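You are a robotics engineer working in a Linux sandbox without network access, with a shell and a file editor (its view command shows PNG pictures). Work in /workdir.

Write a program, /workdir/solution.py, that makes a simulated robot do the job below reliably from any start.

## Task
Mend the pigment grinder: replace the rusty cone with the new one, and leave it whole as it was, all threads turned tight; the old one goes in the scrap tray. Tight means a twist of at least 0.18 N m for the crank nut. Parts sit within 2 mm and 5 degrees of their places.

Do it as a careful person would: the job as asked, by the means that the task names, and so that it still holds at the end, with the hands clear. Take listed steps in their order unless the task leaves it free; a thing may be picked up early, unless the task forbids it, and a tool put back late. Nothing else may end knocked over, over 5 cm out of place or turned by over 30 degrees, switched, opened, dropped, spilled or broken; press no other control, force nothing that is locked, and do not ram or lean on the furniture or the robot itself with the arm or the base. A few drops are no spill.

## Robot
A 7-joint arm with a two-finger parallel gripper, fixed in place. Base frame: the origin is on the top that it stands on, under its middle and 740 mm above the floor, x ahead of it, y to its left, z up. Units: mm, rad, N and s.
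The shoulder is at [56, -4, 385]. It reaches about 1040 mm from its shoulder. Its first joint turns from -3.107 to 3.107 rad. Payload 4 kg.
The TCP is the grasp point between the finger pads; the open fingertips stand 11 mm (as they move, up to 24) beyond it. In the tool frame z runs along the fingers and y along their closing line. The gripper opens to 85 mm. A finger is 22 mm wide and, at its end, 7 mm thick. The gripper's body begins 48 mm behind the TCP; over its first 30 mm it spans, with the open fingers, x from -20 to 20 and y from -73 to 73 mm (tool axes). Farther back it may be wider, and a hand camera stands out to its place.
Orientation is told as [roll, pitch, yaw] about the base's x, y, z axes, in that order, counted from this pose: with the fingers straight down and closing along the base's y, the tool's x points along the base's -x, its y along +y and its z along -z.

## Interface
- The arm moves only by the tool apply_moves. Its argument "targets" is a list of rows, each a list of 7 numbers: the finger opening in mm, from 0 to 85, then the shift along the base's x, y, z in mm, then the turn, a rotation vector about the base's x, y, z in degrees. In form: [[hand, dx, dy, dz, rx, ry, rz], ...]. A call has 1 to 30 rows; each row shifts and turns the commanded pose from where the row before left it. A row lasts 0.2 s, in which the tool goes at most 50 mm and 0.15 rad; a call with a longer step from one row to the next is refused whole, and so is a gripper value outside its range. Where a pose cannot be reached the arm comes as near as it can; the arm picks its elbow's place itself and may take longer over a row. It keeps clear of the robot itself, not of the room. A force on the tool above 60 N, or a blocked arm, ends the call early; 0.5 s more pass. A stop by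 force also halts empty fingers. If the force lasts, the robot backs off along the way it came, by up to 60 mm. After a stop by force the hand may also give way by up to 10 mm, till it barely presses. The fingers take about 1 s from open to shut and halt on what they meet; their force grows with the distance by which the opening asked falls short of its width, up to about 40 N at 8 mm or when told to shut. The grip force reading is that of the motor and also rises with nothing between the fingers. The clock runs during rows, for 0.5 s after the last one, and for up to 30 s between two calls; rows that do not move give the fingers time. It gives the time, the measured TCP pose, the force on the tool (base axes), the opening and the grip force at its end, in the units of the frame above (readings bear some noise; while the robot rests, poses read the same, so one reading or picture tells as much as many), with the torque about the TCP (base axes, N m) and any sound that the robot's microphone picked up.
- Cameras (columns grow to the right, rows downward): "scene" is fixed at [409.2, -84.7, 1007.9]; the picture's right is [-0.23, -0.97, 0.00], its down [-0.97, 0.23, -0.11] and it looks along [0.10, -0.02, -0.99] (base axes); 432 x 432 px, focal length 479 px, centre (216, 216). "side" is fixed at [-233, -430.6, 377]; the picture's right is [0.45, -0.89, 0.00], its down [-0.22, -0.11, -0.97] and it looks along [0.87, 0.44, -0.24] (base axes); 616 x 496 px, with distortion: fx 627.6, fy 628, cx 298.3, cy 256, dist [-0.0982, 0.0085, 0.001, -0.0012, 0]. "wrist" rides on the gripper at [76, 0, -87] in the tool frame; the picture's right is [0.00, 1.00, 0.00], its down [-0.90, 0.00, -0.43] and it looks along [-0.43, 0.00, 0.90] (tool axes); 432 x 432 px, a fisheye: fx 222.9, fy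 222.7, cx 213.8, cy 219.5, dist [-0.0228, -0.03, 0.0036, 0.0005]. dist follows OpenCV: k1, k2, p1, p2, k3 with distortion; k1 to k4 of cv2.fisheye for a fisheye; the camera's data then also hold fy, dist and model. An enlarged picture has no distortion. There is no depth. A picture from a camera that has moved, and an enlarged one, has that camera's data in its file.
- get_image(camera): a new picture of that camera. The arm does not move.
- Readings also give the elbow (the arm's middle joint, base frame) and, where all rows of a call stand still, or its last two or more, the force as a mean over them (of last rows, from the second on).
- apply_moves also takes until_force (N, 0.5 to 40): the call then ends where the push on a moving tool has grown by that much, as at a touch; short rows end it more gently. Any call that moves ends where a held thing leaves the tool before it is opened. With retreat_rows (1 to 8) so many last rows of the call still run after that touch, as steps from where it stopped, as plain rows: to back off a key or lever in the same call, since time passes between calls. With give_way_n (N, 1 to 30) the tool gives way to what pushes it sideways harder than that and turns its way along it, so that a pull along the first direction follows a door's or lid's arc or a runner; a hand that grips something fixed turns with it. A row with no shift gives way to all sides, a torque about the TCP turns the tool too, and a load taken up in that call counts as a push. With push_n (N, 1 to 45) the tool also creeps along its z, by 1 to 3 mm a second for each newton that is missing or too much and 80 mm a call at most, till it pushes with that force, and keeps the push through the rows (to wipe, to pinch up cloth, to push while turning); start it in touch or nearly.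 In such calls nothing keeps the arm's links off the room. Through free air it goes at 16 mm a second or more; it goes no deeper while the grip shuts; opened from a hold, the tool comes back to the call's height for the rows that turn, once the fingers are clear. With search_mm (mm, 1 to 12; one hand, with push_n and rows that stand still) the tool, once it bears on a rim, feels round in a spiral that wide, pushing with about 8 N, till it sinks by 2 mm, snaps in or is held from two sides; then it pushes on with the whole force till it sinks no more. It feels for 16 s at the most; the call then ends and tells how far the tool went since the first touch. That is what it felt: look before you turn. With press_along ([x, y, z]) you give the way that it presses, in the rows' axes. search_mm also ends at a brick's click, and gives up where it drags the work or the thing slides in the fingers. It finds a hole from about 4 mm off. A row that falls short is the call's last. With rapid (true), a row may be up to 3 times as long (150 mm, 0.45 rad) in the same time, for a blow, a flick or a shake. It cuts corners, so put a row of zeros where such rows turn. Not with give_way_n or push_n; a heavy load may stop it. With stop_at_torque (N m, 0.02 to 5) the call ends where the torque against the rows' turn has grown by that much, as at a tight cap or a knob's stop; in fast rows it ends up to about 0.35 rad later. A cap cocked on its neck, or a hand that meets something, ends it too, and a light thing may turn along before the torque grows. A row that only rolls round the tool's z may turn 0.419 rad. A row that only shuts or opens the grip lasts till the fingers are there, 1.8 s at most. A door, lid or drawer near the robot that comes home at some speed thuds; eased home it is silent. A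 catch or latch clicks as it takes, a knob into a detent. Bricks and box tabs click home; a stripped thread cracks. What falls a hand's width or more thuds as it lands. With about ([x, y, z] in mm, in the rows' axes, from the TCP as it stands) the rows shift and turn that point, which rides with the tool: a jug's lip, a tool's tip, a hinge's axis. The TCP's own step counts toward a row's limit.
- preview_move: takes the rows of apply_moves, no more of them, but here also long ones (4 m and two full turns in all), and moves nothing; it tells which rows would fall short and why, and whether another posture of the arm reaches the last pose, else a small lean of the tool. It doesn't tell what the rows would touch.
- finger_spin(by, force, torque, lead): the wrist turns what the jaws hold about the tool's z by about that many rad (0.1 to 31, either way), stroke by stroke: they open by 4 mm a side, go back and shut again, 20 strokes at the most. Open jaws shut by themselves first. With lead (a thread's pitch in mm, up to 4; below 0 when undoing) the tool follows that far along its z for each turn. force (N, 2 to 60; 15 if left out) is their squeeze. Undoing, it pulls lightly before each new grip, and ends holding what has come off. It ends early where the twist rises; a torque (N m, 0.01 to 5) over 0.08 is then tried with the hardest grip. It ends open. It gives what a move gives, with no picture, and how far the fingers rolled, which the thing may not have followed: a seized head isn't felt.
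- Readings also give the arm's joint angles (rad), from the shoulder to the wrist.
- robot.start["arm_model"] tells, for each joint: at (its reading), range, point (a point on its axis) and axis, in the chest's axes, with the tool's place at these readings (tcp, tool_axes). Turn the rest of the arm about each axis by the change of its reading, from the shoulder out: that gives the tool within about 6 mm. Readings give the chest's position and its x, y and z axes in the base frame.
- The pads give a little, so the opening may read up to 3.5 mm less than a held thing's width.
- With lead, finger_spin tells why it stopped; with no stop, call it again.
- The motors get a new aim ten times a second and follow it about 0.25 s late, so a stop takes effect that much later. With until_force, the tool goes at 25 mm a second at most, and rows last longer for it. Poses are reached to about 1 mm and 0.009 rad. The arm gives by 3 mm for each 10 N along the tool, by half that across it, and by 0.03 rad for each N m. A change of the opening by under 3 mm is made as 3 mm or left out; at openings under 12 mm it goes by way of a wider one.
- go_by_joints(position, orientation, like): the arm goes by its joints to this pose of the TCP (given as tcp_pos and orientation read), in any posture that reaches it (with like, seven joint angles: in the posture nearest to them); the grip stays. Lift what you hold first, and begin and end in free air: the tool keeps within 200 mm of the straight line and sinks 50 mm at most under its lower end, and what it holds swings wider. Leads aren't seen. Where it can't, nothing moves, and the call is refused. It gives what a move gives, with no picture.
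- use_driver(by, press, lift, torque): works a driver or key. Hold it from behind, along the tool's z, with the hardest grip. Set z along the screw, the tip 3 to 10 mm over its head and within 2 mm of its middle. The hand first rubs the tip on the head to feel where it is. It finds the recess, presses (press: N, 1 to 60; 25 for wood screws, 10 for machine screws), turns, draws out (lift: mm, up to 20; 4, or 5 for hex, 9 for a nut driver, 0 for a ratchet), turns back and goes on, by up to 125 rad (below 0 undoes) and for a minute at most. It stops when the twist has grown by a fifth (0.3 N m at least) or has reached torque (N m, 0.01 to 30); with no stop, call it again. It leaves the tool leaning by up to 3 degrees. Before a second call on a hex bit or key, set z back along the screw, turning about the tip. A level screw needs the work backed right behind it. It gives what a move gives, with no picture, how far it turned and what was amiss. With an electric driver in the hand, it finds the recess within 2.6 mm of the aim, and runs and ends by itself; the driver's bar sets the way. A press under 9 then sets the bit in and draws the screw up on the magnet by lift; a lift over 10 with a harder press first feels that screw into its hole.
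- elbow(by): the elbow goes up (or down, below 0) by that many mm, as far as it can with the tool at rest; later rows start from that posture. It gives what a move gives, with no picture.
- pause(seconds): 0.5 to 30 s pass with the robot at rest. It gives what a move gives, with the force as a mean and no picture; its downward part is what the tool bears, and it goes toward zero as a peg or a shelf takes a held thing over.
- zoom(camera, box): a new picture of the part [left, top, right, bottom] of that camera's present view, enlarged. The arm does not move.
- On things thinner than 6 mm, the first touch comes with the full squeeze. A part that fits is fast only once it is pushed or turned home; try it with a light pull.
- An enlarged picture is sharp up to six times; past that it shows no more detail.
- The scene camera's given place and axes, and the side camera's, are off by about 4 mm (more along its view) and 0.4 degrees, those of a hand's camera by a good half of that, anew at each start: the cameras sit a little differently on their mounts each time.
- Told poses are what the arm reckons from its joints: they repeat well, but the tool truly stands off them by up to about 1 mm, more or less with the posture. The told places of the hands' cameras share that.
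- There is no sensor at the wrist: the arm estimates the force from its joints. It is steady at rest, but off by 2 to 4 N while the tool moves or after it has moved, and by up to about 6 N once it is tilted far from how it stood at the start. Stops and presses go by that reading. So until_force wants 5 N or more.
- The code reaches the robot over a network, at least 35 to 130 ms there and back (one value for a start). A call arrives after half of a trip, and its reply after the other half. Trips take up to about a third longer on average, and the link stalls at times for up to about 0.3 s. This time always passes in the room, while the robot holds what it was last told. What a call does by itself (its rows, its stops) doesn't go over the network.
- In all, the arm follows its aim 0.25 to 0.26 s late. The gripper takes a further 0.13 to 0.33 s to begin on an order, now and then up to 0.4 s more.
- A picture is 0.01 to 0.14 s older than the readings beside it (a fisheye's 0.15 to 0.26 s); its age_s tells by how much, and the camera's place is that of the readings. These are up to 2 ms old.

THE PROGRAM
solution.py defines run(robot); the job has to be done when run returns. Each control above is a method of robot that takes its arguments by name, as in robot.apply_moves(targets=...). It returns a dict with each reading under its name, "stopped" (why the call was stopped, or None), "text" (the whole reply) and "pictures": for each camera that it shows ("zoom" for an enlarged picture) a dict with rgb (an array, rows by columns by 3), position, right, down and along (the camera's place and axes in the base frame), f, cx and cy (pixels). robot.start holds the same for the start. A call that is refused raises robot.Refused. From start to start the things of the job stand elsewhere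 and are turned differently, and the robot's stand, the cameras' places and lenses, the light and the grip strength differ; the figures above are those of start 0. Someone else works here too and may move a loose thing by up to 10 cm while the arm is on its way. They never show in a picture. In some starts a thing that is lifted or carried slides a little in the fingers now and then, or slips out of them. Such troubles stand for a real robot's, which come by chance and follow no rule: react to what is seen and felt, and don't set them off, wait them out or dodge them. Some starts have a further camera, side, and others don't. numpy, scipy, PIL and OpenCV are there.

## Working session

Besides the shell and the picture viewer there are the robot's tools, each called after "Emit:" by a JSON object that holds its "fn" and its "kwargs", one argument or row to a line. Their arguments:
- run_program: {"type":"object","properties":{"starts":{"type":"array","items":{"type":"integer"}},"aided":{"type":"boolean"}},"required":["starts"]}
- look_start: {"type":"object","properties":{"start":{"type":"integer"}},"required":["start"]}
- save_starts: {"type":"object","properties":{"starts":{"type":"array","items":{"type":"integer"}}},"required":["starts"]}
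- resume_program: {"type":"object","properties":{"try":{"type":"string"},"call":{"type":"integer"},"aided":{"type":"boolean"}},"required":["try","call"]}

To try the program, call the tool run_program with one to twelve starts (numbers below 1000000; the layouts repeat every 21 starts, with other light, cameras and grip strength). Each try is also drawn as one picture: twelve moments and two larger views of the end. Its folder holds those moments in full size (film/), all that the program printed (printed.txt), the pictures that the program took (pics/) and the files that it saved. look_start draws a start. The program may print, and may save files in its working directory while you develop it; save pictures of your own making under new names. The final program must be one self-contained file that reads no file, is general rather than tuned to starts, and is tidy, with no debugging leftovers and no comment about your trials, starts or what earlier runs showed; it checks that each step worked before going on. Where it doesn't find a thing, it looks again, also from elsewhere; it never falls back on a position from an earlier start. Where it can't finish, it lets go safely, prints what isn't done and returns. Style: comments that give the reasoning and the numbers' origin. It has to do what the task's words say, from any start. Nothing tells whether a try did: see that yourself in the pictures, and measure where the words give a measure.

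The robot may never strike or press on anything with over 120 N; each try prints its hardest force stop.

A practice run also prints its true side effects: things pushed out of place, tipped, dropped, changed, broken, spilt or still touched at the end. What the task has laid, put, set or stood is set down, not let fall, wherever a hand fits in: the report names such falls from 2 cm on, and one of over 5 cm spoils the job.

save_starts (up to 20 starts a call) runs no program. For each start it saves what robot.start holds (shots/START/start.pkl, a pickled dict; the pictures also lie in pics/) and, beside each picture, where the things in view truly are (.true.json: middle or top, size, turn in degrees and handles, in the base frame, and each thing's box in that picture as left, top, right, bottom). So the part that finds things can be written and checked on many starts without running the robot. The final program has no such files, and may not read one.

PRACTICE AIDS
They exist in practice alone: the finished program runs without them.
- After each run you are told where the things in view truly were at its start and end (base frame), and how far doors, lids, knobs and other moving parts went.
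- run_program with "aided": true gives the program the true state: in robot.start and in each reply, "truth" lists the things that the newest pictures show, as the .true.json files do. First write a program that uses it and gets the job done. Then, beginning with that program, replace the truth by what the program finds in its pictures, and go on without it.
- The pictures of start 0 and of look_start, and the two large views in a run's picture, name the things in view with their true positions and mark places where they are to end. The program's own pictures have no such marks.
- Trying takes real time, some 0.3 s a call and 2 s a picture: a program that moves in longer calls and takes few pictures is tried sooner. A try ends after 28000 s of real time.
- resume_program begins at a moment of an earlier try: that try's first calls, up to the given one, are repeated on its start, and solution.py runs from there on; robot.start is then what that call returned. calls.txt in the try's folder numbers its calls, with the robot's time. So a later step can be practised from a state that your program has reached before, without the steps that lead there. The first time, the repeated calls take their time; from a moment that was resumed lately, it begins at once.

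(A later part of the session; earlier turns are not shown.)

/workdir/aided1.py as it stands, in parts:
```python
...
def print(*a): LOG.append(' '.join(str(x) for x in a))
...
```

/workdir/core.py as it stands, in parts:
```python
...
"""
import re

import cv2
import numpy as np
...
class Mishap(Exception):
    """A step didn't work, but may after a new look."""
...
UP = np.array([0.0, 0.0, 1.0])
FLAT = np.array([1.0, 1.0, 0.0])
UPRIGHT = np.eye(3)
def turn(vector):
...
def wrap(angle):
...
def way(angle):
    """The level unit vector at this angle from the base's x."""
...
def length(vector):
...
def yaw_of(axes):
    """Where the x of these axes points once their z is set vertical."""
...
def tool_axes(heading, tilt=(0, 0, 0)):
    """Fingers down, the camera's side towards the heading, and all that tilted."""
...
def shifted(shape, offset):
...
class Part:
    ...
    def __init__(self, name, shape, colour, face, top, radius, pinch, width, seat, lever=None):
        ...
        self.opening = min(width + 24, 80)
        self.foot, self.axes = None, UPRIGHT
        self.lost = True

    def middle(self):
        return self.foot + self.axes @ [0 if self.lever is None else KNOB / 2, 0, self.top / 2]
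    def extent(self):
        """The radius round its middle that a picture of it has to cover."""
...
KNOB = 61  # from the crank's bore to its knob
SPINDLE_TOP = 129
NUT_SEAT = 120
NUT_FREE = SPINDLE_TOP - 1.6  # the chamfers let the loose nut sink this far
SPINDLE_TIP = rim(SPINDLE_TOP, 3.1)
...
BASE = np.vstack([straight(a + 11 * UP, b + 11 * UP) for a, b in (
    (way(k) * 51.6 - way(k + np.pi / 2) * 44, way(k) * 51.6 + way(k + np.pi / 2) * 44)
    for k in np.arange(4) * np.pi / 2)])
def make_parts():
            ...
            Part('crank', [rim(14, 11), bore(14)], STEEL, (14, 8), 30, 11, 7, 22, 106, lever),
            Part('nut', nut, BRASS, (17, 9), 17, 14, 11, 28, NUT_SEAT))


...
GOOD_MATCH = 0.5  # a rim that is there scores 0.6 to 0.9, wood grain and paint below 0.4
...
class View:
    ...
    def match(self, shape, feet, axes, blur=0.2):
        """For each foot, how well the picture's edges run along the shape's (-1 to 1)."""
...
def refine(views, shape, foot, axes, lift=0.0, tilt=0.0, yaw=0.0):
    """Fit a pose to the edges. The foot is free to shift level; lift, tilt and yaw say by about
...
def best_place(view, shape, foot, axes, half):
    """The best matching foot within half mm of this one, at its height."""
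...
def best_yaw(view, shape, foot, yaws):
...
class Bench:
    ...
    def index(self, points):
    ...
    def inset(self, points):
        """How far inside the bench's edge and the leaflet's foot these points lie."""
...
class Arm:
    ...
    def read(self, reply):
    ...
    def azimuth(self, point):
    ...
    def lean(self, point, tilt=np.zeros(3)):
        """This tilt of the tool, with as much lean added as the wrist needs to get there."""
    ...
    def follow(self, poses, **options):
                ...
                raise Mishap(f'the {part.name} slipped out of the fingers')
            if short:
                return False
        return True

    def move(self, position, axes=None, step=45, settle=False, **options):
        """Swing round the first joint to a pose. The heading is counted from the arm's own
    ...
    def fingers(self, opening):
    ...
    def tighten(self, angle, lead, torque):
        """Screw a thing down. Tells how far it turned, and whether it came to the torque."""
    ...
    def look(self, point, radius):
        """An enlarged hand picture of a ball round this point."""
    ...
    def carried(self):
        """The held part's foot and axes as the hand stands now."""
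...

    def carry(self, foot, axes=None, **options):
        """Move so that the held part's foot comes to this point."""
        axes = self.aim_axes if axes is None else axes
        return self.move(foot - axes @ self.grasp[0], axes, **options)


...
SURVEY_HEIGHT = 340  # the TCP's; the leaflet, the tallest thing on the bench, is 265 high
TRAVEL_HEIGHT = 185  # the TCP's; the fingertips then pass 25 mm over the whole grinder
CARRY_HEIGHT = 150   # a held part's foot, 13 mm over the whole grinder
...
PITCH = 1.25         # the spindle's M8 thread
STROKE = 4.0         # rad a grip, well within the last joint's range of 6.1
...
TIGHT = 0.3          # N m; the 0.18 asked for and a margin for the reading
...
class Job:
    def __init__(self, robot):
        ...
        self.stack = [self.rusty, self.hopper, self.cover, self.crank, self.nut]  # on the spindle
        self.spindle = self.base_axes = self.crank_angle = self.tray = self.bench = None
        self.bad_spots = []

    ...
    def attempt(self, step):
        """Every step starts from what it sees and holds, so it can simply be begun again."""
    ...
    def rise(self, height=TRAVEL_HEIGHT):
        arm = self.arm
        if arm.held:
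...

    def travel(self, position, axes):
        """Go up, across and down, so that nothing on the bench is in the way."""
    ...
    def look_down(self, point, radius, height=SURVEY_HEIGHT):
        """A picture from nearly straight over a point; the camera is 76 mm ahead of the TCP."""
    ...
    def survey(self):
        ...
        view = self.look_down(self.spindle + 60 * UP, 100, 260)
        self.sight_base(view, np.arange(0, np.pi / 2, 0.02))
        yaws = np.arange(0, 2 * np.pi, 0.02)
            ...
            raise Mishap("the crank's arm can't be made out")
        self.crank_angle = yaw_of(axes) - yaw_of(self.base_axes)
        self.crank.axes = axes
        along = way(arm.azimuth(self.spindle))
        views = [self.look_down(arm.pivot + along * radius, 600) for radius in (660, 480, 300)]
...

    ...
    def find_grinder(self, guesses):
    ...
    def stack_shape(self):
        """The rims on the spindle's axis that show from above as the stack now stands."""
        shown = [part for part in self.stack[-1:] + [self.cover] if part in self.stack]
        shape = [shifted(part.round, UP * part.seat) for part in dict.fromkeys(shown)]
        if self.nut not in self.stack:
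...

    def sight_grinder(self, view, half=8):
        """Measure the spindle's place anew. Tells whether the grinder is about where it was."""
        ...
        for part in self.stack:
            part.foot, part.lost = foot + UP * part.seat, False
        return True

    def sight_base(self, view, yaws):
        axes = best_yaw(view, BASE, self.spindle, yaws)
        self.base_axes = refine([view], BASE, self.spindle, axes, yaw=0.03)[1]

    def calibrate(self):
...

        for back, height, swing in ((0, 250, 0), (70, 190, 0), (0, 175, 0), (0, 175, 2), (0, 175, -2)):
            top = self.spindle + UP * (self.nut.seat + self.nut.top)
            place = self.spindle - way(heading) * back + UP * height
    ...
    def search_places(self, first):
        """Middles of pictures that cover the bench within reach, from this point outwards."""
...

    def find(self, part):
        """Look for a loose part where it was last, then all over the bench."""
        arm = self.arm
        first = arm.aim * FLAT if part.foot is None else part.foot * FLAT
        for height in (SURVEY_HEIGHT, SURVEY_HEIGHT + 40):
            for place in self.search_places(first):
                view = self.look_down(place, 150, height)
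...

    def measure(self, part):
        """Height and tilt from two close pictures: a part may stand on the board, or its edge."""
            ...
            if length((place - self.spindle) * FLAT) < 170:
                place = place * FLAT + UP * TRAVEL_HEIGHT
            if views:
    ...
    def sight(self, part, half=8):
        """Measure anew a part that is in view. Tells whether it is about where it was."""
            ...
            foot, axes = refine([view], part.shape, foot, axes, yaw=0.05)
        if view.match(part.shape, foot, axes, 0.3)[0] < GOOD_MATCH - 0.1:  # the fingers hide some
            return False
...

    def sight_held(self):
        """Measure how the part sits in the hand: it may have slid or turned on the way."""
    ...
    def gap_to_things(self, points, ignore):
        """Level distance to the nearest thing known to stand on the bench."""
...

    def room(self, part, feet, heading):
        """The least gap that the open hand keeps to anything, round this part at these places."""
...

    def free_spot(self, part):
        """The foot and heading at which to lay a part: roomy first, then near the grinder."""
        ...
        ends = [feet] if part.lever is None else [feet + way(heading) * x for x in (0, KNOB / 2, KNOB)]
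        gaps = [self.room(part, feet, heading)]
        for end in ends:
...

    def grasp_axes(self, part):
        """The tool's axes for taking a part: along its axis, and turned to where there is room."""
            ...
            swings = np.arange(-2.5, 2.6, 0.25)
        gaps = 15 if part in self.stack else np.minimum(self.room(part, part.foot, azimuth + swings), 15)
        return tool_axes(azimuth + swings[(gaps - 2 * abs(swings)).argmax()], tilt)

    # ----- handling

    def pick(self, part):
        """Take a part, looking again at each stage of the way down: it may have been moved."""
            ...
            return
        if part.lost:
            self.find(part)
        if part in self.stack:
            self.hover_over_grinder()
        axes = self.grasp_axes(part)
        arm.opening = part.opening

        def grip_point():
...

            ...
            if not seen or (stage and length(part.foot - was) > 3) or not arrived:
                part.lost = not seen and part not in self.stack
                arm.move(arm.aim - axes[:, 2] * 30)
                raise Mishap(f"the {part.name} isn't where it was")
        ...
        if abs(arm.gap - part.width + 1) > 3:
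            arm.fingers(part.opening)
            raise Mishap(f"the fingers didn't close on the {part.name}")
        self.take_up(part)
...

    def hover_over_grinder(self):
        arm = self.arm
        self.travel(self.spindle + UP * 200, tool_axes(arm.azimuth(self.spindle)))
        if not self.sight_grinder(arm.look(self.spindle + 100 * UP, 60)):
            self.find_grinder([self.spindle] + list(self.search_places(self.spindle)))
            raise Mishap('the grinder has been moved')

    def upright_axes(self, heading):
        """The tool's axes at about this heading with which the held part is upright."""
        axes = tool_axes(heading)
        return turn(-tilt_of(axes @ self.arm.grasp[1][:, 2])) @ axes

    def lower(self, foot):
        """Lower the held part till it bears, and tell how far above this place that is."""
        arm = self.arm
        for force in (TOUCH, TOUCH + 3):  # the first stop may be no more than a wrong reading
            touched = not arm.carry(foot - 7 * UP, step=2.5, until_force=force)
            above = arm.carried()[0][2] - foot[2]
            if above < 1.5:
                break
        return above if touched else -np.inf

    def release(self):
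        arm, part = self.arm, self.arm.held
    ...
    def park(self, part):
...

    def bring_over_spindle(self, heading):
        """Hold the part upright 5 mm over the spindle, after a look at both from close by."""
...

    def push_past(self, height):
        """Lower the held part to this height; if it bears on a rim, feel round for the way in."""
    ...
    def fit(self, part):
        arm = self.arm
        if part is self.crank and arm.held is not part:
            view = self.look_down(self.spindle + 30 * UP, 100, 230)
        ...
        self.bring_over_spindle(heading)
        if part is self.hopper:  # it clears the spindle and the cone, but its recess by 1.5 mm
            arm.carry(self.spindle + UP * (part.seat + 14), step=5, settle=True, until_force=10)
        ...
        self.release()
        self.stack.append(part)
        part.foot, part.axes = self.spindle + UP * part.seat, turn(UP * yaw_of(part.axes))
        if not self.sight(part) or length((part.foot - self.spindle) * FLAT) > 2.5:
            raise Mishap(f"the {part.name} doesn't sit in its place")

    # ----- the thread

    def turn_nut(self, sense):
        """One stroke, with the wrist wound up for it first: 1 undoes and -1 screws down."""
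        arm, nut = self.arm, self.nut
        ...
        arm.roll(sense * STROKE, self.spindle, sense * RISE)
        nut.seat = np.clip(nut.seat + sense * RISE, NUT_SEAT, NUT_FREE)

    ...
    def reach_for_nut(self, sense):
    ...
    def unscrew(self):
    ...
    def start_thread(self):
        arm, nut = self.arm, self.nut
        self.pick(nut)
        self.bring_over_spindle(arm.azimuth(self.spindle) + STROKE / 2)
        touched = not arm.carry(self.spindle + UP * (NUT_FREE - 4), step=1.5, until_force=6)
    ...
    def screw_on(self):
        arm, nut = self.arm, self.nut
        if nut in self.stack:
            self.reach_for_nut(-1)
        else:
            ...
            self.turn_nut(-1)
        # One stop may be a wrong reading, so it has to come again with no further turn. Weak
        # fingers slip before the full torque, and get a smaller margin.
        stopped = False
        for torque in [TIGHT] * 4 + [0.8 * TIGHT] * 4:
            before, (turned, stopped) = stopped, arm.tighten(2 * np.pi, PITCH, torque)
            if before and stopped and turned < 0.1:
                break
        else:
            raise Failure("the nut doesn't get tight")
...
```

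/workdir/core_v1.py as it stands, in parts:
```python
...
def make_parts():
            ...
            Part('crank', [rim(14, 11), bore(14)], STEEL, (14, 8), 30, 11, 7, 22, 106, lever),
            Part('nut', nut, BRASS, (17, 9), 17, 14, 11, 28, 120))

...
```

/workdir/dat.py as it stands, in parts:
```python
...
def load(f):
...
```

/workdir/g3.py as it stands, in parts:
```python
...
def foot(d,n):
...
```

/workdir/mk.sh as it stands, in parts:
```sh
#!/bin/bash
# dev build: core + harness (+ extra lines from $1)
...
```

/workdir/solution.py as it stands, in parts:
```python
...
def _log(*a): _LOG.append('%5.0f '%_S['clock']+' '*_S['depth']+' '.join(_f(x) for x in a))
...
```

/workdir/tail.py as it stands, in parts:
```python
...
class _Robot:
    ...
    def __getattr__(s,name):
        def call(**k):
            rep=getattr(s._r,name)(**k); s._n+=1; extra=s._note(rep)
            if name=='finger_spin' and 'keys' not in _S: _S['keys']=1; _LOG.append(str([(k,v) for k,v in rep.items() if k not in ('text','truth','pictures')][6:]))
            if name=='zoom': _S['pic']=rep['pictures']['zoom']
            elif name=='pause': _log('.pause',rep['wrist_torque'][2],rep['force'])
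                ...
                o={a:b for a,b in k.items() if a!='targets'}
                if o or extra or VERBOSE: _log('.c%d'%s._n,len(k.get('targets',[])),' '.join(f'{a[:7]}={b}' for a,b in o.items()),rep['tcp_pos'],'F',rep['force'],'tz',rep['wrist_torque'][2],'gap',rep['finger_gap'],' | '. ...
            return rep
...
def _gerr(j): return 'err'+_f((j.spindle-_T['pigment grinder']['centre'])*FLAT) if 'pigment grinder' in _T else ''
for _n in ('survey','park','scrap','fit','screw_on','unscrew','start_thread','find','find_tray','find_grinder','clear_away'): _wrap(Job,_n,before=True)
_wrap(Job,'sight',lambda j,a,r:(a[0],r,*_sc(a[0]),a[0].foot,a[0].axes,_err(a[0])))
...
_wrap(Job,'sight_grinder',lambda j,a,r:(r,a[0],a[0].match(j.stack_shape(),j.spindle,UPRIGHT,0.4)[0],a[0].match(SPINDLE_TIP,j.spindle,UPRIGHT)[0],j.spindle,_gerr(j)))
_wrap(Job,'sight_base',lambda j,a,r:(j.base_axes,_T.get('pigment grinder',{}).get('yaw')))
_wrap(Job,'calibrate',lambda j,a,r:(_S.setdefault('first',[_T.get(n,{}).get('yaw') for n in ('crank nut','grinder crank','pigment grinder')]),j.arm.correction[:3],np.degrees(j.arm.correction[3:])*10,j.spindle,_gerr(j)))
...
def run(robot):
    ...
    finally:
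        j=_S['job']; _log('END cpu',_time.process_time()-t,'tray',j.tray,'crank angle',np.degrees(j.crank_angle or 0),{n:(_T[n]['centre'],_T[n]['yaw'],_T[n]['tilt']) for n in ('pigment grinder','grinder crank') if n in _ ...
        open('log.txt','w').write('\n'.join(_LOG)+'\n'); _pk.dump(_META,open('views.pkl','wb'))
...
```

```bash
cd /workdir && cp solution.py dev_last.py && cat core.py > solution.py && cat >> solution.py <<'E'

def run(robot):
    s=robot.start; print(s['tcp_pos'],s['orientation'],s['joint angles'],s['elbow'],s['chest position'])
    for k in range(7):
        r=robot.apply_moves(targets=[[85,0,0,-30,0,0,0]]); print(r['tcp_pos'],r['joint angles'],r['elbow'],r['stopped'])
E
python - <<'E'
import pickle
for s in (2,12,13,19,10,0):
    d=pickle.load(open(f'shots/{s}/start.pkl','rb')); print(s,d['tcp_pos'],d['joint angles'],d['chest position'],d['arm_model']['point'][0],d['chest axes'][0])
print(d['arm_model']['range'])
E
```

```text
2 [232.1, 461.3, 287.6] [1.122, 0.545, -0.141, 1.524, 0.084, 1.077, 1.859] [0.2, 0.1, 384.7] [60.0, 0.0, -128.3] [1.0, -0.0004, 0.0]
12 [433.6, 241.6, 303.8] [0.286, 0.457, -0.414, 1.658, 0.204, 1.068, 2.379] [-0.0, 0.0, 384.6] [60.0, 0.0, -128.3] [1.0, -0.0004, 0.0]
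13 [-4.3, 484.5, 350.0] [1.649, 0.473, -0.08, 1.424, 0.038, 1.244, 1.408] [-0.2, -0.2, 384.6] [60.0, 0.0, -128.3] [1.0, -0.0004, 0.0]
19 [311.3, 445.3, 303.9] [0.984, 0.567, -0.113, 1.424, 0.066, 1.155, 2.033] [0.0, 0.1, 384.8] [60.0, 0.0, -128.3] [1.0, 0.0, 0.0]
10 [426.7, 150.9, 327.3] [-0.216, 0.414, -0.834, 1.758, 0.333, 1.121, 2.419] [0.0, 0.2, 384.8] [60.0, 0.0, -128.3] [1.0, 0.0, 0.0]
0 [315.6, -299.7, 342.8] [-0.803, 0.267, 0.084, 1.759, -0.024, 1.117, -2.246] [-0.2, 0.1, 384.8] [60.0, 0.0, -128.3] [1.0, 0.0004, 0.0]
[[-3.05433, 3.05433], [-2.19911, 2.19911], [-3.05433, 3.05433], [0.03491, 2.53073], [-3.05433, 3.05433], [-2.04204, 2.04204], [-3.05433, 3.05433]]
```

Emit:
{"fn": "resume_program", "kwargs": {
  "try": "012_start13",
  "call": 30
}}

```text
start 13: the program ran to its end; ended at 50 s after 7 calls; force stops 0; side effects: none; picture: runs/013_start13/film.png
truly, at the start (base frame, mm): pigment grinder middle [236.0, 493.0, 65.0], turned 113.0 degrees; new cone middle [162.0, 277.0, 22.0], turned -164.0 degrees; grinder hopper middle [236.0, 493.0, 68.0], turned 113.0 degrees; hopper cover middle [236.0, 493.0, 95.0], turned 113.0 degrees; grinder crank middle [224.0, 520.0, 121.0], turned 113.0 degrees; crank nut middle [236.0, 493.0, 128.0], turned 113.0 degrees; scrap top [154.0, 714.0, 4.0], turned 95.0 degrees; grinder leaflet middle [-32.0, 460.0, 133.0], turned 90.0 degrees; etching paper middle [-270.0, 310.0, 110.0], its own corners [[-195.0, 405.0, 110.0], [-345.0, 405.0, 110.0], [-345.0, 215.0, 110.0], [-195.0, 215.0, 110.0]], 100% lying open; scrap tray middle [154.0, 714.0, 13.0], turned 95.0 degrees
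truly, at the end (base frame, mm): pigment grinder middle [236.0, 493.0, 65.0], turned 113.0 degrees; new cone middle [162.0, 277.0, 22.0], turned -164.0 degrees; grinder hopper middle [236.0, 493.0, 68.0], turned 113.0 degrees; hopper cover middle [236.0, 493.0, 95.0], turned 113.0 degrees; grinder crank middle [224.0, 520.0, 121.0], turned 113.0 degrees; crank nut middle [236.0, 493.0, 128.0], turned 113.0 degrees; scrap top [154.0, 714.0, 4.0], turned 95.0 degrees; spares board middle [157.0, 224.0, 9.0], turned 97.0 degrees; grinder leaflet middle [-32.0, 460.0, 133.0], turned 90.0 degrees; letter r block middle [282.0, 200.0, 12.0], turned 76.0 degrees; etching paper middle [-270.0, 310.0, 110.0], its own corners [[-195.0, 405.0, 110.0], [-345.0, 405.0, 110.0], [-345.0, 215.0, 110.0], [-195.0, 215.0, 110.0]], 100% lying open
[126.9, 302.8, 340.0] [0.0, -0.007, -1.899] [1.464, 0.087, 0.127, 1.997, -0.014, 1.063, -0.087] [69.1, 37.1, 804.0] [-0.2, -0.2, 384.6]
[127.1, 302.5, 309.4] [1.532, 0.129, 0.211, 2.065, -0.038, 0.955, -0.059] [68.1, 55.0, 802.0] None
[126.9, 303.0, 279.6] [1.518, 0.182, 0.201, 2.121, -0.052, 0.848, -0.045] [68.9, 77.0, 798.0] None
[126.9, 302.4, 249.6] [1.503, 0.241, 0.188, 2.173, -0.072, 0.738, -0.024] [72.0, 100.9, 793.0] None
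[126.9, 302.8, 219.4] [1.485, 0.311, 0.171, 2.217, -0.094, 0.625, -0.002] [77.1, 128.9, 785.0] None
[127.0, 302.4, 219.6] [1.485, 0.309, 0.173, 2.218, -0.094, 0.623, -0.002] [76.9, 128.1, 784.9] stopped in row 1: the arm was blocked (arm near the robot's body); the commanded pose is now the measured one
[126.9, 302.4, 219.5] [1.485, 0.309, 0.171, 2.218, -0.094, 0.623, -0.002] [76.9, 128.1, 784.9] stopped in row 1: the arm was blocked (arm near the robot's body); the commanded pose is now the measured one
[127.0, 302.5, 219.6] [1.484, 0.309, 0.171, 2.218, -0.094, 0.623, -0.002] [76.9, 128.1, 784.9] stopped in row 1: the arm was blocked (arm near the robot's body); the commanded pose is now the measured one
```

```bash
cd /workdir && cp dev_last.py solution.py; ls runs/013_start13/film runs/013_start13/pics | head -30; python - <<'E'
import cv2
im=cv2.imread('runs/013_start13/film.png'); print(im.shape)
cv2.imwrite('pics/a.png',cv2.resize(im,None,fx=1300/im.shape[1],fy=1300/im.shape[1],interpolation=cv2.INTER_AREA))
E
```

```text
runs/013_start13/film:
00_0s.png
01_6s.png
02_6s.png
03_13s.png
04_24s.png
05_31s.png
06_31s.png
07_37s.png
08_45s.png
09_50s.png
10_50s.png
11_50s.png
(1000, 1280, 3)ls: cannot access 'runs/013_start13/pics': No such file or directory
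```

View /workdir/pics/a.png

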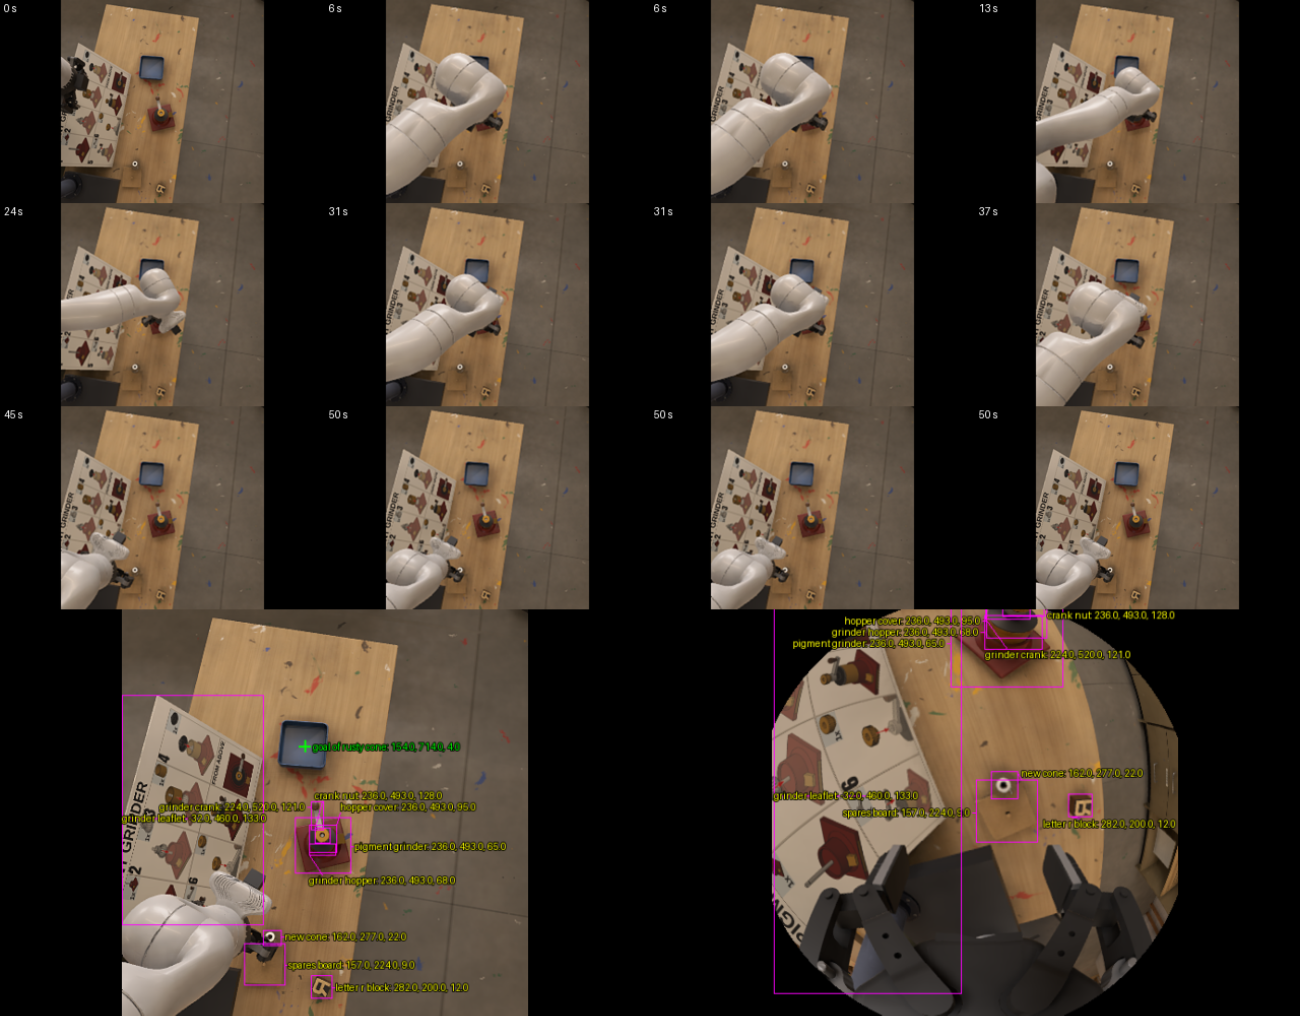

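```bash
cd /workdir && cat core.py > solution.py && cat >> solution.py <<'E'

def run(robot):
    def go(tag,*rows):
        r=robot.apply_moves(targets=[list(x) for x in rows]); print(tag,r['tcp_pos'],r['joint angles'],r['finger_gap'],(r['stopped'] or '')[:62]); return r
    print(robot.preview_move(targets=[[85,0,0,-200,0,0,0]])['text'][:400])
    D=[85,0,0,-30,0,0,0]
    go('down',*[D]*6)
    go('half',[46,0,0,0,0,0,0]); go('down',*[[46,0,0,-30,0,0,0]]*2)
    go('up',*[[85,0,0,30,0,0,0]]*2)
    go('side',[85,20,-8,0,0,0,0]); go('down',*[D]*3)
    go('back',[85,-20,8,0,0,0,0]); go('back',[85,-10,0,0,0,0,0]); go('up',*[[85,0,0,30,0,0,0]]*5)
E
```

```text
(no output)
```

Emit:
{"fn": "resume_program", "kwargs": {
  "try": "012_start13",
  "call": 30
}}

```text
start 13: the program ran to its end; ended at 56 s after 10 calls; force stops 0; side effects: none; picture: runs/014_start13/film.png
truly, at the start (base frame, mm): pigment grinder middle [236.0, 493.0, 65.0], turned 113.0 degrees; new cone middle [162.0, 277.0, 22.0], turned -164.0 degrees; grinder hopper middle [236.0, 493.0, 68.0], turned 113.0 degrees; hopper cover middle [236.0, 493.0, 95.0], turned 113.0 degrees; grinder crank middle [224.0, 520.0, 121.0], turned 113.0 degrees; crank nut middle [236.0, 493.0, 128.0], turned 113.0 degrees; scrap top [154.0, 714.0, 4.0], turned 95.0 degrees; grinder leaflet middle [-32.0, 460.0, 133.0], turned 90.0 degrees; etching paper middle [-270.0, 310.0, 110.0], its own corners [[-195.0, 405.0, 110.0], [-345.0, 405.0, 110.0], [-345.0, 215.0, 110.0], [-195.0, 215.0, 110.0]], 100% lying open; scrap tray middle [154.0, 714.0, 13.0], turned 95.0 degrees
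truly, at the end (base frame, mm): pigment grinder middle [236.0, 493.0, 65.0], turned 113.0 degrees; new cone middle [162.0, 277.0, 22.0], turned -164.0 degrees; grinder hopper middle [236.0, 493.0, 68.0], turned 113.0 degrees; hopper cover middle [236.0, 493.0, 95.0], turned 113.0 degrees; grinder crank middle [224.0, 520.0, 121.0], turned 113.0 degrees; crank nut middle [236.0, 493.0, 128.0], turned 113.0 degrees; scrap top [154.0, 714.0, 4.0], turned 95.0 degrees; spares board middle [157.0, 224.0, 9.0], turned 97.0 degrees; grinder leaflet middle [-32.0, 460.0, 133.0], turned 90.0 degrees; letter r block middle [282.0, 200.0, 12.0], turned 76.0 degrees; etching paper middle [-270.0, 310.0, 110.0], its own corners [[-195.0, 405.0, 110.0], [-345.0, 405.0, 110.0], [-345.0, 215.0, 110.0], [-195.0, 215.0, 110.0]], 100% lying open
every row is in reach
down [127.0, 302.2, 159.3] [1.414, 0.471, 0.089, 2.281, -0.11, 0.398, 0.009] 85.0 
half [127.0, 302.7, 159.8] [1.414, 0.469, 0.089, 2.281, -0.11, 0.4, 0.009] 46.4 
down [126.5, 302.5, 100.1] [1.375, 0.653, 0.037, 2.311, -0.134, 0.185, 0.028] 46.4 
up [127.1, 302.7, 160.2] [1.407, 0.466, 0.08, 2.285, -0.105, 0.394, 0.003] 85.0 
side [147.0, 294.5, 159.8] [1.328, 0.464, 0.07, 2.292, -0.096, 0.389, 0.065] 85.0 
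down [146.9, 294.6, 69.4] [1.283, 0.75, 0.007, 2.325, -0.117, 0.07, 0.08] 85.0 
back [126.5, 302.7, 69.5] [1.36, 0.75, 0.014, 2.316, -0.148, 0.077, 0.04] 85.0 
back [116.9, 302.2, 69.4] [1.388, 0.75, 0.012, 2.325, -0.162, 0.07, 0.024] 85.0 
up [117.0, 302.2, 220.1] [1.414, 0.302, 0.045, 2.225, -0.03, 0.614, -0.103] 85.0
```

```bash
cd /workdir && cat core.py > solution.py && cat >> solution.py <<'E'

def run(robot):
    def show(tag,r): print(tag,r['tcp_pos'],r['joint angles'][:5],(r['stopped'] or '')[:50]); return r
    D=[85,0,0,-30,0,0,0]
    for k in range(6):
        r=robot.apply_moves(targets=[D])
        if r['stopped']: break
    show('first',r)
    show('elbow',robot.elbow(by=40)); r=show('down',robot.apply_moves(targets=[D]*2))
    if r['stopped']:
        show('side',robot.apply_moves(targets=[[85,0,0,20,0,0,0]])); show('down',robot.apply_moves(targets=[D]*3))
E
```

```text
(no output)
```

Emit:
{"fn": "resume_program", "kwargs": {
  "try": "012_start13",
  "call": 30
}}

```text
start 13: the program ran to its end; ended at 51 s after 8 calls; force stops 0; side effects: none; picture: runs/015_start13/film.png
truly, at the start (base frame, mm): pigment grinder middle [236.0, 493.0, 65.0], turned 113.0 degrees; new cone middle [162.0, 277.0, 22.0], turned -164.0 degrees; grinder hopper middle [236.0, 493.0, 68.0], turned 113.0 degrees; hopper cover middle [236.0, 493.0, 95.0], turned 113.0 degrees; grinder crank middle [224.0, 520.0, 121.0], turned 113.0 degrees; crank nut middle [236.0, 493.0, 128.0], turned 113.0 degrees; scrap top [154.0, 714.0, 4.0], turned 95.0 degrees; grinder leaflet middle [-32.0, 460.0, 133.0], turned 90.0 degrees; etching paper middle [-270.0, 310.0, 110.0], its own corners [[-195.0, 405.0, 110.0], [-345.0, 405.0, 110.0], [-345.0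, 215.0, 110.0], [-195.0, 215.0, 110.0]], 100% lying open; scrap tray middle [154.0, 714.0, 13.0], turned 95.0 degrees
truly, at the end (base frame, mm): pigment grinder middle [236.0, 493.0, 65.0], turned 113.0 degrees; new cone middle [162.0, 277.0, 22.0], turned -164.0 degrees; grinder hopper middle [236.0, 493.0, 68.0], turned 113.0 degrees; hopper cover middle [236.0, 493.0, 95.0], turned 113.0 degrees; grinder crank middle [224.0, 520.0, 121.0], turned 113.0 degrees; crank nut middle [236.0, 493.0, 128.0], turned 113.0 degrees; scrap top [154.0, 714.0, 4.0], turned 95.0 degrees; spares board middle [157.0, 224.0, 9.0], turned 97.0 degrees; letter r block middle [282.0, 200.0, 12.0], turned 76.0 degrees; grinder leaflet middle [-32.0, 460.0, 133.0], turned 90.0 degrees; etching paper middle [-270.0, 310.0, 110.0], its own corners [[-195.0, 405.0, 110.0], [-345.0, 405.0, 110.0], [-345.0, 215.0, 110.0], [-195.0, 215.0, 110.0]], 100% lying open; press frame middle [180.0, 335.0, -275.0], turned 90.0 degrees; scrap tray middle [154.0, 714.0, 13.0], turned 95.0 degrees
first [127.0, 302.5, 159.4] [1.415, 0.471, 0.091, 2.281, -0.112] 
elbow [126.9, 302.9, 159.9] [1.415, 0.469, 0.089, 2.281, -0.112] 
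down [127.0, 302.9, 99.4] [1.374, 0.654, 0.037, 2.311, -0.136]
```

```bash
cd /workdir && cp core.py core_v2.py && python - <<'E'
s=open('core.py').read()
def rep(a,b,n=1):
    global s
    assert s.count(a)==n,(s.count(a),a)
    s=s.replace(a,b)
def between(a,b,new):
    global s
    i=s.index(a); k=s.index(b,i); s=s[:i]+new+s[k:]
rep("import re\n\nimport cv2","import cv2")
rep('''        rolled = re.search(r'fingers rolled: (\\S+)', reply['text'])
        return abs(float(rolled[1])), 'torque asked for' in reply['text']
''','''        return abs(reply['fingers rolled']), 'torque asked for' in reply['text']
''')
rep('''        self.foot, self.axes = None, UPRIGHT
''','''        self.foot, self.axes = None, UPRIGHT
        self.level = seat  # its foot's height while it is on the spindle
''')
rep('''            if short:
                return False
        return True
''','''            if reply['stopped'] and 'blocked' in reply['stopped']:
                raise Mishap('the arm was blocked')
            if short:
                return False
        return True
''')
rep("shifted(part.round, UP * part.seat) for","shifted(part.round, UP * part.level) for")
rep("part.foot, part.lost = foot + UP * part.seat, False","part.foot, part.lost = foot + UP * part.level, False")
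# nut level
a=s.index("    def turn_nut")
tail=s[a:].replace("nut.seat = np.clip(nut.seat","nut.level = np.clip(nut.level").replace("nut.seat","nut.level").replace("NUT_SEAT","nut.seat")
s=s[:a]+tail
rep("NUT_SEAT = 120\n",""); rep("28, NUT_SEAT))","28, 120))")
rep("if nut in self.stack:\n            self.reach_for_nut(-1)","if nut.lost:\n            self.find(nut)\n        if nut in self.stack and nut.level < NUT_FREE:\n            self.reach_for_nut(-1)")
rep("nut.foot[2] > nut.seat + 1.5:","nut.foot[2] > nut.seat + 3:")
rep("nut.level = min(nut.foot[2], NUT_FREE)\n            self.unscrew()","nut.level = min(nut.foot[2], NUT_FREE)\n            self.unscrew()")
rep('''        stopped = False
        for torque in [TIGHT] * 4 + [0.8 * TIGHT] * 4:
            before, (turned, stopped) = stopped, arm.tighten(2 * np.pi, PITCH, torque)
            if before and stopped and turned < 0.1:
                break
''','''        stops = 0
        for torque in [TIGHT] * 6 + [0.8 * TIGHT] * 6:
            turned, stopped = arm.tighten(2 * np.pi, PITCH, torque)
            stops = stopped * (stops + 1 if turned < 0.4 else 1)
            if stops == 3:
                break
''')
rep("so it has to come again with no further turn. Weak","so it has to come twice more on the spot. Weak")
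rep('''        self.pick(nut)
        self.bring_over_spindle(arm.azimuth(self.spindle) + STROKE / 2)''','''        self.hover_over_grinder()
        self.pick(nut)
        self.bring_over_spindle(arm.azimuth(self.spindle) + STROKE / 2)''')
rep("place = place * FLAT + UP * TRAVEL_HEIGHT","place[2] = max(place[2], TRAVEL_HEIGHT)")
# crank direction
rep("self.spindle = self.base_axes = self.crank_angle = self.tray","self.spindle = self.base_axes = self.tray")
rep('''        self.crank_angle = yaw_of(axes) - yaw_of(self.base_axes)
        self.crank.axes = axes
''','''        self.crank.axes, self.crank.home = axes, yaw_of(axes)
''')
rep("        self.lost = True\n\n    def middle","        self.home = 0.0    # the way that it points in the grinder\n        self.lost = True\n\n    def middle")
rep("self.sight_base(view, np.arange(0, np.pi / 2, 0.02))","self.base_axes = self.sight_base(view, np.arange(0, np.pi / 2, 0.02))")
rep("        self.base_axes = refine([view], BASE, self.spindle, axes, yaw=0.03)[1]","        return refine([view], BASE, self.spindle, axes, yaw=0.03)[1]")
between("    def hover_over_grinder","    def upright_axes",'''    def hover_over_grinder(self):
        """Measure the spindle's place from close by, in the posture that will work on it."""
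        arm = self.arm
        heading = arm.azimuth(self.spindle)
        height = TRAVEL_HEIGHT + (arm.held.top if arm.held else 0)
        self.travel(self.spindle - way(heading) * 40 + UP * height, tool_axes(heading))
        if not self.sight_grinder(arm.look(self.spindle + 105 * UP, 55)):
            self.follow_grinder()

    def follow_grinder(self):
        """Find the grinder anew. If it has been turned, the parts' directions turn with it."""
        self.find_grinder([self.spindle] + list(self.search_places(self.spindle)))
        view = self.look_down(self.spindle + 30 * UP, 100, 260)
        axes = self.sight_base(view, yaw_of(self.base_axes) + np.arange(-0.78, 0.78, 0.02))
        change = axes @ self.base_axes.T
        if abs(yaw_of(change)) > 0.05:  # less is the error of measuring
            self.base_axes = axes
            for part in self.parts:
                part.home += yaw_of(change)
                part.axes = change @ part.axes if part in self.stack else part.axes
        raise Mishap("the grinder isn't where it was")

''')
between("    def bring_over_spindle","    def push_past",'''    def bring_over_spindle(self, heading=None):
        """Hold the part upright 5 mm over the spindle: at this heading, or as it used to point."""
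        arm = self.arm

        def axes():
            home = arm.held.home + yaw_of(arm.axes) - yaw_of(arm.carried()[1])
            return self.upright_axes(home if heading is None else heading)

        self.rise()
        arm.carry(self.spindle + UP * CARRY_HEIGHT, axes(), settle=True)
        # The part hides the tip from here, but enough shows to tell that the grinder has stayed.
        view = arm.look(self.spindle + 40 * UP, 90)
        shape = np.vstack([BASE, self.stack_shape()])
        if length(best_place(view, shape, self.spindle, self.base_axes, 15) - self.spindle) > 3:
            self.follow_grinder()
        self.sight_held()
        arm.carry(self.spindle + UP * (SPINDLE_TOP + 10), axes(), step=8)
        arm.carry(self.spindle + UP * (SPINDLE_TOP + 5), settle=True)

''')
between("        if part is self.crank and arm.held is not part:","        if part is self.hopper:",'''        if part.lost:
            self.find(part)
        self.hover_over_grinder()
        self.pick(part)
        # Only the crank's direction shows, and the new cone never had one.
        self.bring_over_spindle(None if part is self.crank else arm.azimuth(self.spindle))
''')
rep('''        self.stack.append(part)
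        part.foot, part.axes = self.spindle + UP * part.seat, turn(UP * yaw_of(part.axes))
        if not self.sight(part) or length((part.foot - self.spindle) * FLAT) > 2.5:
            raise Mishap(f"the {part.name} doesn't sit in its place")
''','''        self.stack.append(part)
        part.level = part.seat
        part.foot, part.axes = self.spindle + UP * part.seat, turn(UP * yaw_of(part.axes))
        if not self.sight(part) or length((part.foot - self.spindle) * FLAT) > 2.5:
            self.lose(part)
            raise Mishap(f"the {part.name} doesn't sit in its place")
        if part is self.crank and abs(wrap(yaw_of(part.axes) - part.home)) > 0.045:  # half of 5 degrees
            raise Mishap('the crank points another way than it did')
''')
rep('''                part.lost = not seen and part not in self.stack
''','''                if not seen:
                    self.lose(part)
''')
rep('''        if part in self.stack:
            self.hover_over_grinder()
        axes = self.grasp_axes(part)
        arm.opening = part.opening
''','''        if part in self.stack:
            self.hover_over_grinder()
        axes, arm.opening = self.grasp(part)
''')
rep('''    def find(self, part):
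        """Look for a loose part where it was last, then all over the bench."""
        arm = self.arm
''','''    def lose(self, part):
        part.lost = True
        if part in self.stack:
            self.stack.remove(part)

    def find_on_spindle(self, part):
        """What falls over the spindle mostly slides down it, though not always all the way."""
        arm = self.arm
        self.travel(self.spindle + UP * 220, tool_axes(arm.azimuth(self.spindle)))
        view = arm.look(self.spindle + 110 * UP, 85)
        feet = self.spindle + np.arange(part.seat, SPINDLE_TOP + 1)[:, None] * UP
        part.foot, part.axes = feet[view.match(part.round, feet, UPRIGHT, 1.0).argmax()], UPRIGHT
        if part.lever is not None:
            part.axes = best_yaw(view, part.lever, part.foot, np.arange(0, 2 * np.pi, 0.03))
        if not self.measure(part) or length((part.foot - self.spindle) * FLAT) > 8:
            return False
        part.level = part.seat if part.foot[2] < part.seat + 3 else part.foot[2]
        part.lost = False
        self.stack.append(part)
        return True

    def find(self, part):
        """Look for a part where it was last, then all over the bench."""
        arm = self.arm
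''')
rep('''        for height in (SURVEY_HEIGHT, SURVEY_HEIGHT + 40):
''','''        if part.foot is not None and length(first - self.spindle) < 100 and self.find_on_spindle(part):
            return
        for height in (SURVEY_HEIGHT, SURVEY_HEIGHT + 40):
''')
between("    def room(self","    def free_spot",'''    def room(self, part, feet, heading, opening):
        """The least gap that the open hand keeps to anything, round this part at these places."""
        ahead, side = way(heading), way(heading + np.pi / 2)
        tall = [(self.spindle, 34)]
        if self.crank in self.stack:
            tall.append((self.spindle + self.crank.axes[:, 0] * KNOB, 12))
        # Discs that cover the gripper's body and the camera; only tall things reach up to them.
        upper = [(feet, 62), (feet + side * 50, 28), (feet - side * 50, 28), (feet + ahead * 75, 45)]
        gaps = [length((disc - at) * FLAT) - size - radius for disc, size in upper for at, radius in tall]
        gaps += [self.bench.inset(disc) + 55 - size for disc, size in upper]  # the leaflet leans back
        for finger in feet + side * (opening / 2 + 4), feet - side * (opening / 2 + 4):
            gaps += [self.gap_to_things(finger, part) - 12, self.bench.inset(finger) - 8]
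        return np.min(gaps, 0)

''')
rep("gaps = [self.room(part, feet, heading)]","gaps = [self.room(part, feet, heading, part.opening)]")
between("    def grasp_axes","        arm = self.arm",'''    def grasp(self, part):
        """The tool's axes and opening for taking a part: along its axis, turned to where there is
        room, and with the fingers less wide where there is little."""
''')
between("        gaps = 15 if part in self.stack","    # ----- handling",'''        for opening in part.opening, part.width + 9:
            gaps = np.minimum(self.room(part, part.foot, azimuth + swings, opening), 15)
            if part in self.stack or gaps.max() > 0:
                break
        best = (gaps * (part not in self.stack) - 2 * abs(swings)).argmax()
        return tool_axes(azimuth + swings[best], tilt), opening

''')
rep("return self.move(foot - axes @ self.grasp[0], axes, **options)","return self.move(foot - axes @ self.grasp[0], axes, step, **options)")
rep("def carry(self, foot, axes=None, **options):","def carry(self, foot, axes=None, step=32, **options):")
rep('''            self.hover_over_grinder()
            raise Mishap('the grinder has been moved')
''','''            self.follow_grinder()
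''')
s=s.replace("self.grasp(part)","self.approach(part)").replace("def grasp(self, part)","def approach(self, part)")
open('core.py','w').write(s)
t=open('tail.py').read()
t=t.replace("_wrap(Job,'sight_base',lambda j,a,r:(j.base_axes,","_wrap(Job,'sight_base',lambda j,a,r:(r,").replace("np.degrees(j.crank_angle or 0)","np.degrees(j.crank.home)")
t=t.replace("'find_grinder','clear_away')","'find_grinder','clear_away','find_on_spindle','follow_grinder')")
t=t.replace("'gap',rep['finger_gap'],' | '.join(e[:110] for e in extra))","'gap',rep['finger_gap'],' | '.join(e[:110] for e in extra if 'stops so far' not in e).replace('; the commanded pose is now the measured one',''))").replace("if o or extra or VERBOSE","if o or [e for e in extra if 'stops so far' not in e] or VERBOSE")
t=t.replace("            if name=='finger_spin' and 'keys' not in _S: _S['keys']=1; _LOG.append(str([(k,v) for k,v in rep.items() if k not in ('text','truth','pictures')][6:]))\n","")
open('tail.py','w').write(t)
E
./mk.sh; python -m pyflakes core.py 2>/dev/null; cat > sc.py <<'E'
import re,sys,glob,collections,numpy as np
D=collections.defaultdict(list)
for f in sum([glob.glob(f'runs/{a}_start*/log.txt') for a in sys.argv[1:]],[]):
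    k=0
    for l in open(f):
        m=re.search(r' (sight|measure|sight_held) (.+?) (?:True |False )?v\d+ ([-\d.]+)',l)
        if m: D[m[1]+' '+m[2]].append(float(m[3]))
        m=re.search(r' sight_grinder \w+ v\d+ ([-\d.]+)',l)
        if m: D['grinder'].append(float(m[1]))
print('; '.join(f'{k}: n{len(v)} '+' '.join('%.2f'%x for x in sorted(v)[:3])+' med %.2f'%np.median(v) for k,v in sorted(D.items())))
E
python sc.py 012
```

```text
grinder: n137 0.42 0.44 0.45 med 0.62; measure crank: n1 0.86 med 0.86; measure hopper: n1 0.79 med 0.79; measure new cone: n13 0.43 0.65 0.71 med 0.78; measure nut: n13 0.54 0.67 0.73 med 0.76; measure rusty cone: n1 0.74 med 0.74; sight cover: n114 0.21 0.35 0.42 med 0.74; sight crank: n119 0.54 0.54 0.55 med 0.74; sight hopper: n111 -0.02 0.59 0.60 med 0.77; sight new cone: n55 0.61 0.62 0.62 med 0.79; sight nut: n72 0.69 0.71 0.71 med 0.83; sight rusty cone: n59 0.45 0.45 0.45 med 0.56; sight_held cover: n22 0.68 0.69 0.70 med 0.78; sight_held crank: n23 0.53 0.64 0.67 med 0.75; sight_held hopper: n22 0.69 0.72 0.72 med 0.77; sight_held new cone: n11 0.72 0.72 0.75 med 0.78; sight_held nut: n26 0.69 0.70 0.70 med 0.80; sight_held rusty cone: n11 0.57 0.61 0.61 med 0.63
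```

```bash
cd /workdir && python - <<'E'
s=open('core.py').read()
def rep(a,b,n=1):
    global s
    assert s.count(a)==n,(s.count(a),a)
    s=s.replace(a,b)
rep("< GOOD_MATCH - 0.1:  # the fingers hide some","< GOOD_MATCH - 0.2:  # black on black is faint")
rep('''            arm.fingers(part.opening)
            raise Mishap(f"the fingers didn't close on the {part.name}")''','''            arm.fingers(opening)
            self.lose(part)
            raise Mishap(f"the fingers didn't close on the {part.name}")''')
rep("        axes, arm.opening = self.approach(part)\n","        axes, opening = self.approach(part)\n        arm.opening = opening\n")
open('core.py','w').write(s)
E
cat > x_tumble.py <<'E'

def _run(robot):
    j=Job(robot); a=j.arm; j.attempt(j.survey); rng=np.random.default_rng(int(abs(j.spindle[0]*977+j.spindle[1]*31))); out=[]
    for part in (j.nut,j.crank,j.cover,j.hopper,j.rusty):
        for rep in range(2):
            try:
                if part is j.nut and part in j.stack: j.unscrew()
                j.attempt(lambda: j.pick(part))
                a.carry(j.spindle+UP*CARRY_HEIGHT,j.upright_axes(a.azimuth(j.spindle)))
                d=way(a.azimuth(j.spindle)+rng.choice([0,np.pi])+rng.uniform(-.9,.9)); moving=rng.random()<.6; off=rng.uniform(0,25) if moving else rng.uniform(8,60)
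                a.carry(j.spindle+UP*CARRY_HEIGHT+d*off); a.held=None; a.opening=part.opening
                if moving: a.move(a.aim+d*128,step=32)
                else: a.fingers(part.opening)
            except Mishap as e: out.append('real '+str(e))
            part.lost=True; part.foot=j.spindle.copy(); robot.pause(seconds=2)
            j.look_down(j.spindle,400); t=_T[_N[part.name]]; c=np.array(t['centre'],float)
            out.append('%s %s%d:d%d z%d t%d'%(part.name[:5],'m' if moving else 's',off,length((c-j.spindle)*FLAT),t['foot_top_z'][0],t['tilt']))
            _log('DROP',out[-1],str(t))
            if c[2]<-20: break
            if t['tilt']>8:
                j.look_down(c*FLAT,150); ax=tool_axes(a.azimuth(c),a.lean(c))
                for side in (-35,35):
                    p=c-ax[:,2]*130+ax[:,1]*side; p[2]=max(p[2],185) if length((p-j.spindle)*FLAT)<170 else p[2]
                    j.travel(p,ax); a.look(c,part.extent()+8)
                break
            if rep==1 and length((c-j.spindle)*FLAT)<40:
                try: j.attempt(lambda: j.park(part))
                except Failure: pass
        if length((c-j.spindle)*FLAT)<45 and part.lost: break
    print(' | '.join(out))
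E
./mk.sh; cat x_tumble.py >> solution.py; python -c "import solution"
```

```text
(no output)
```

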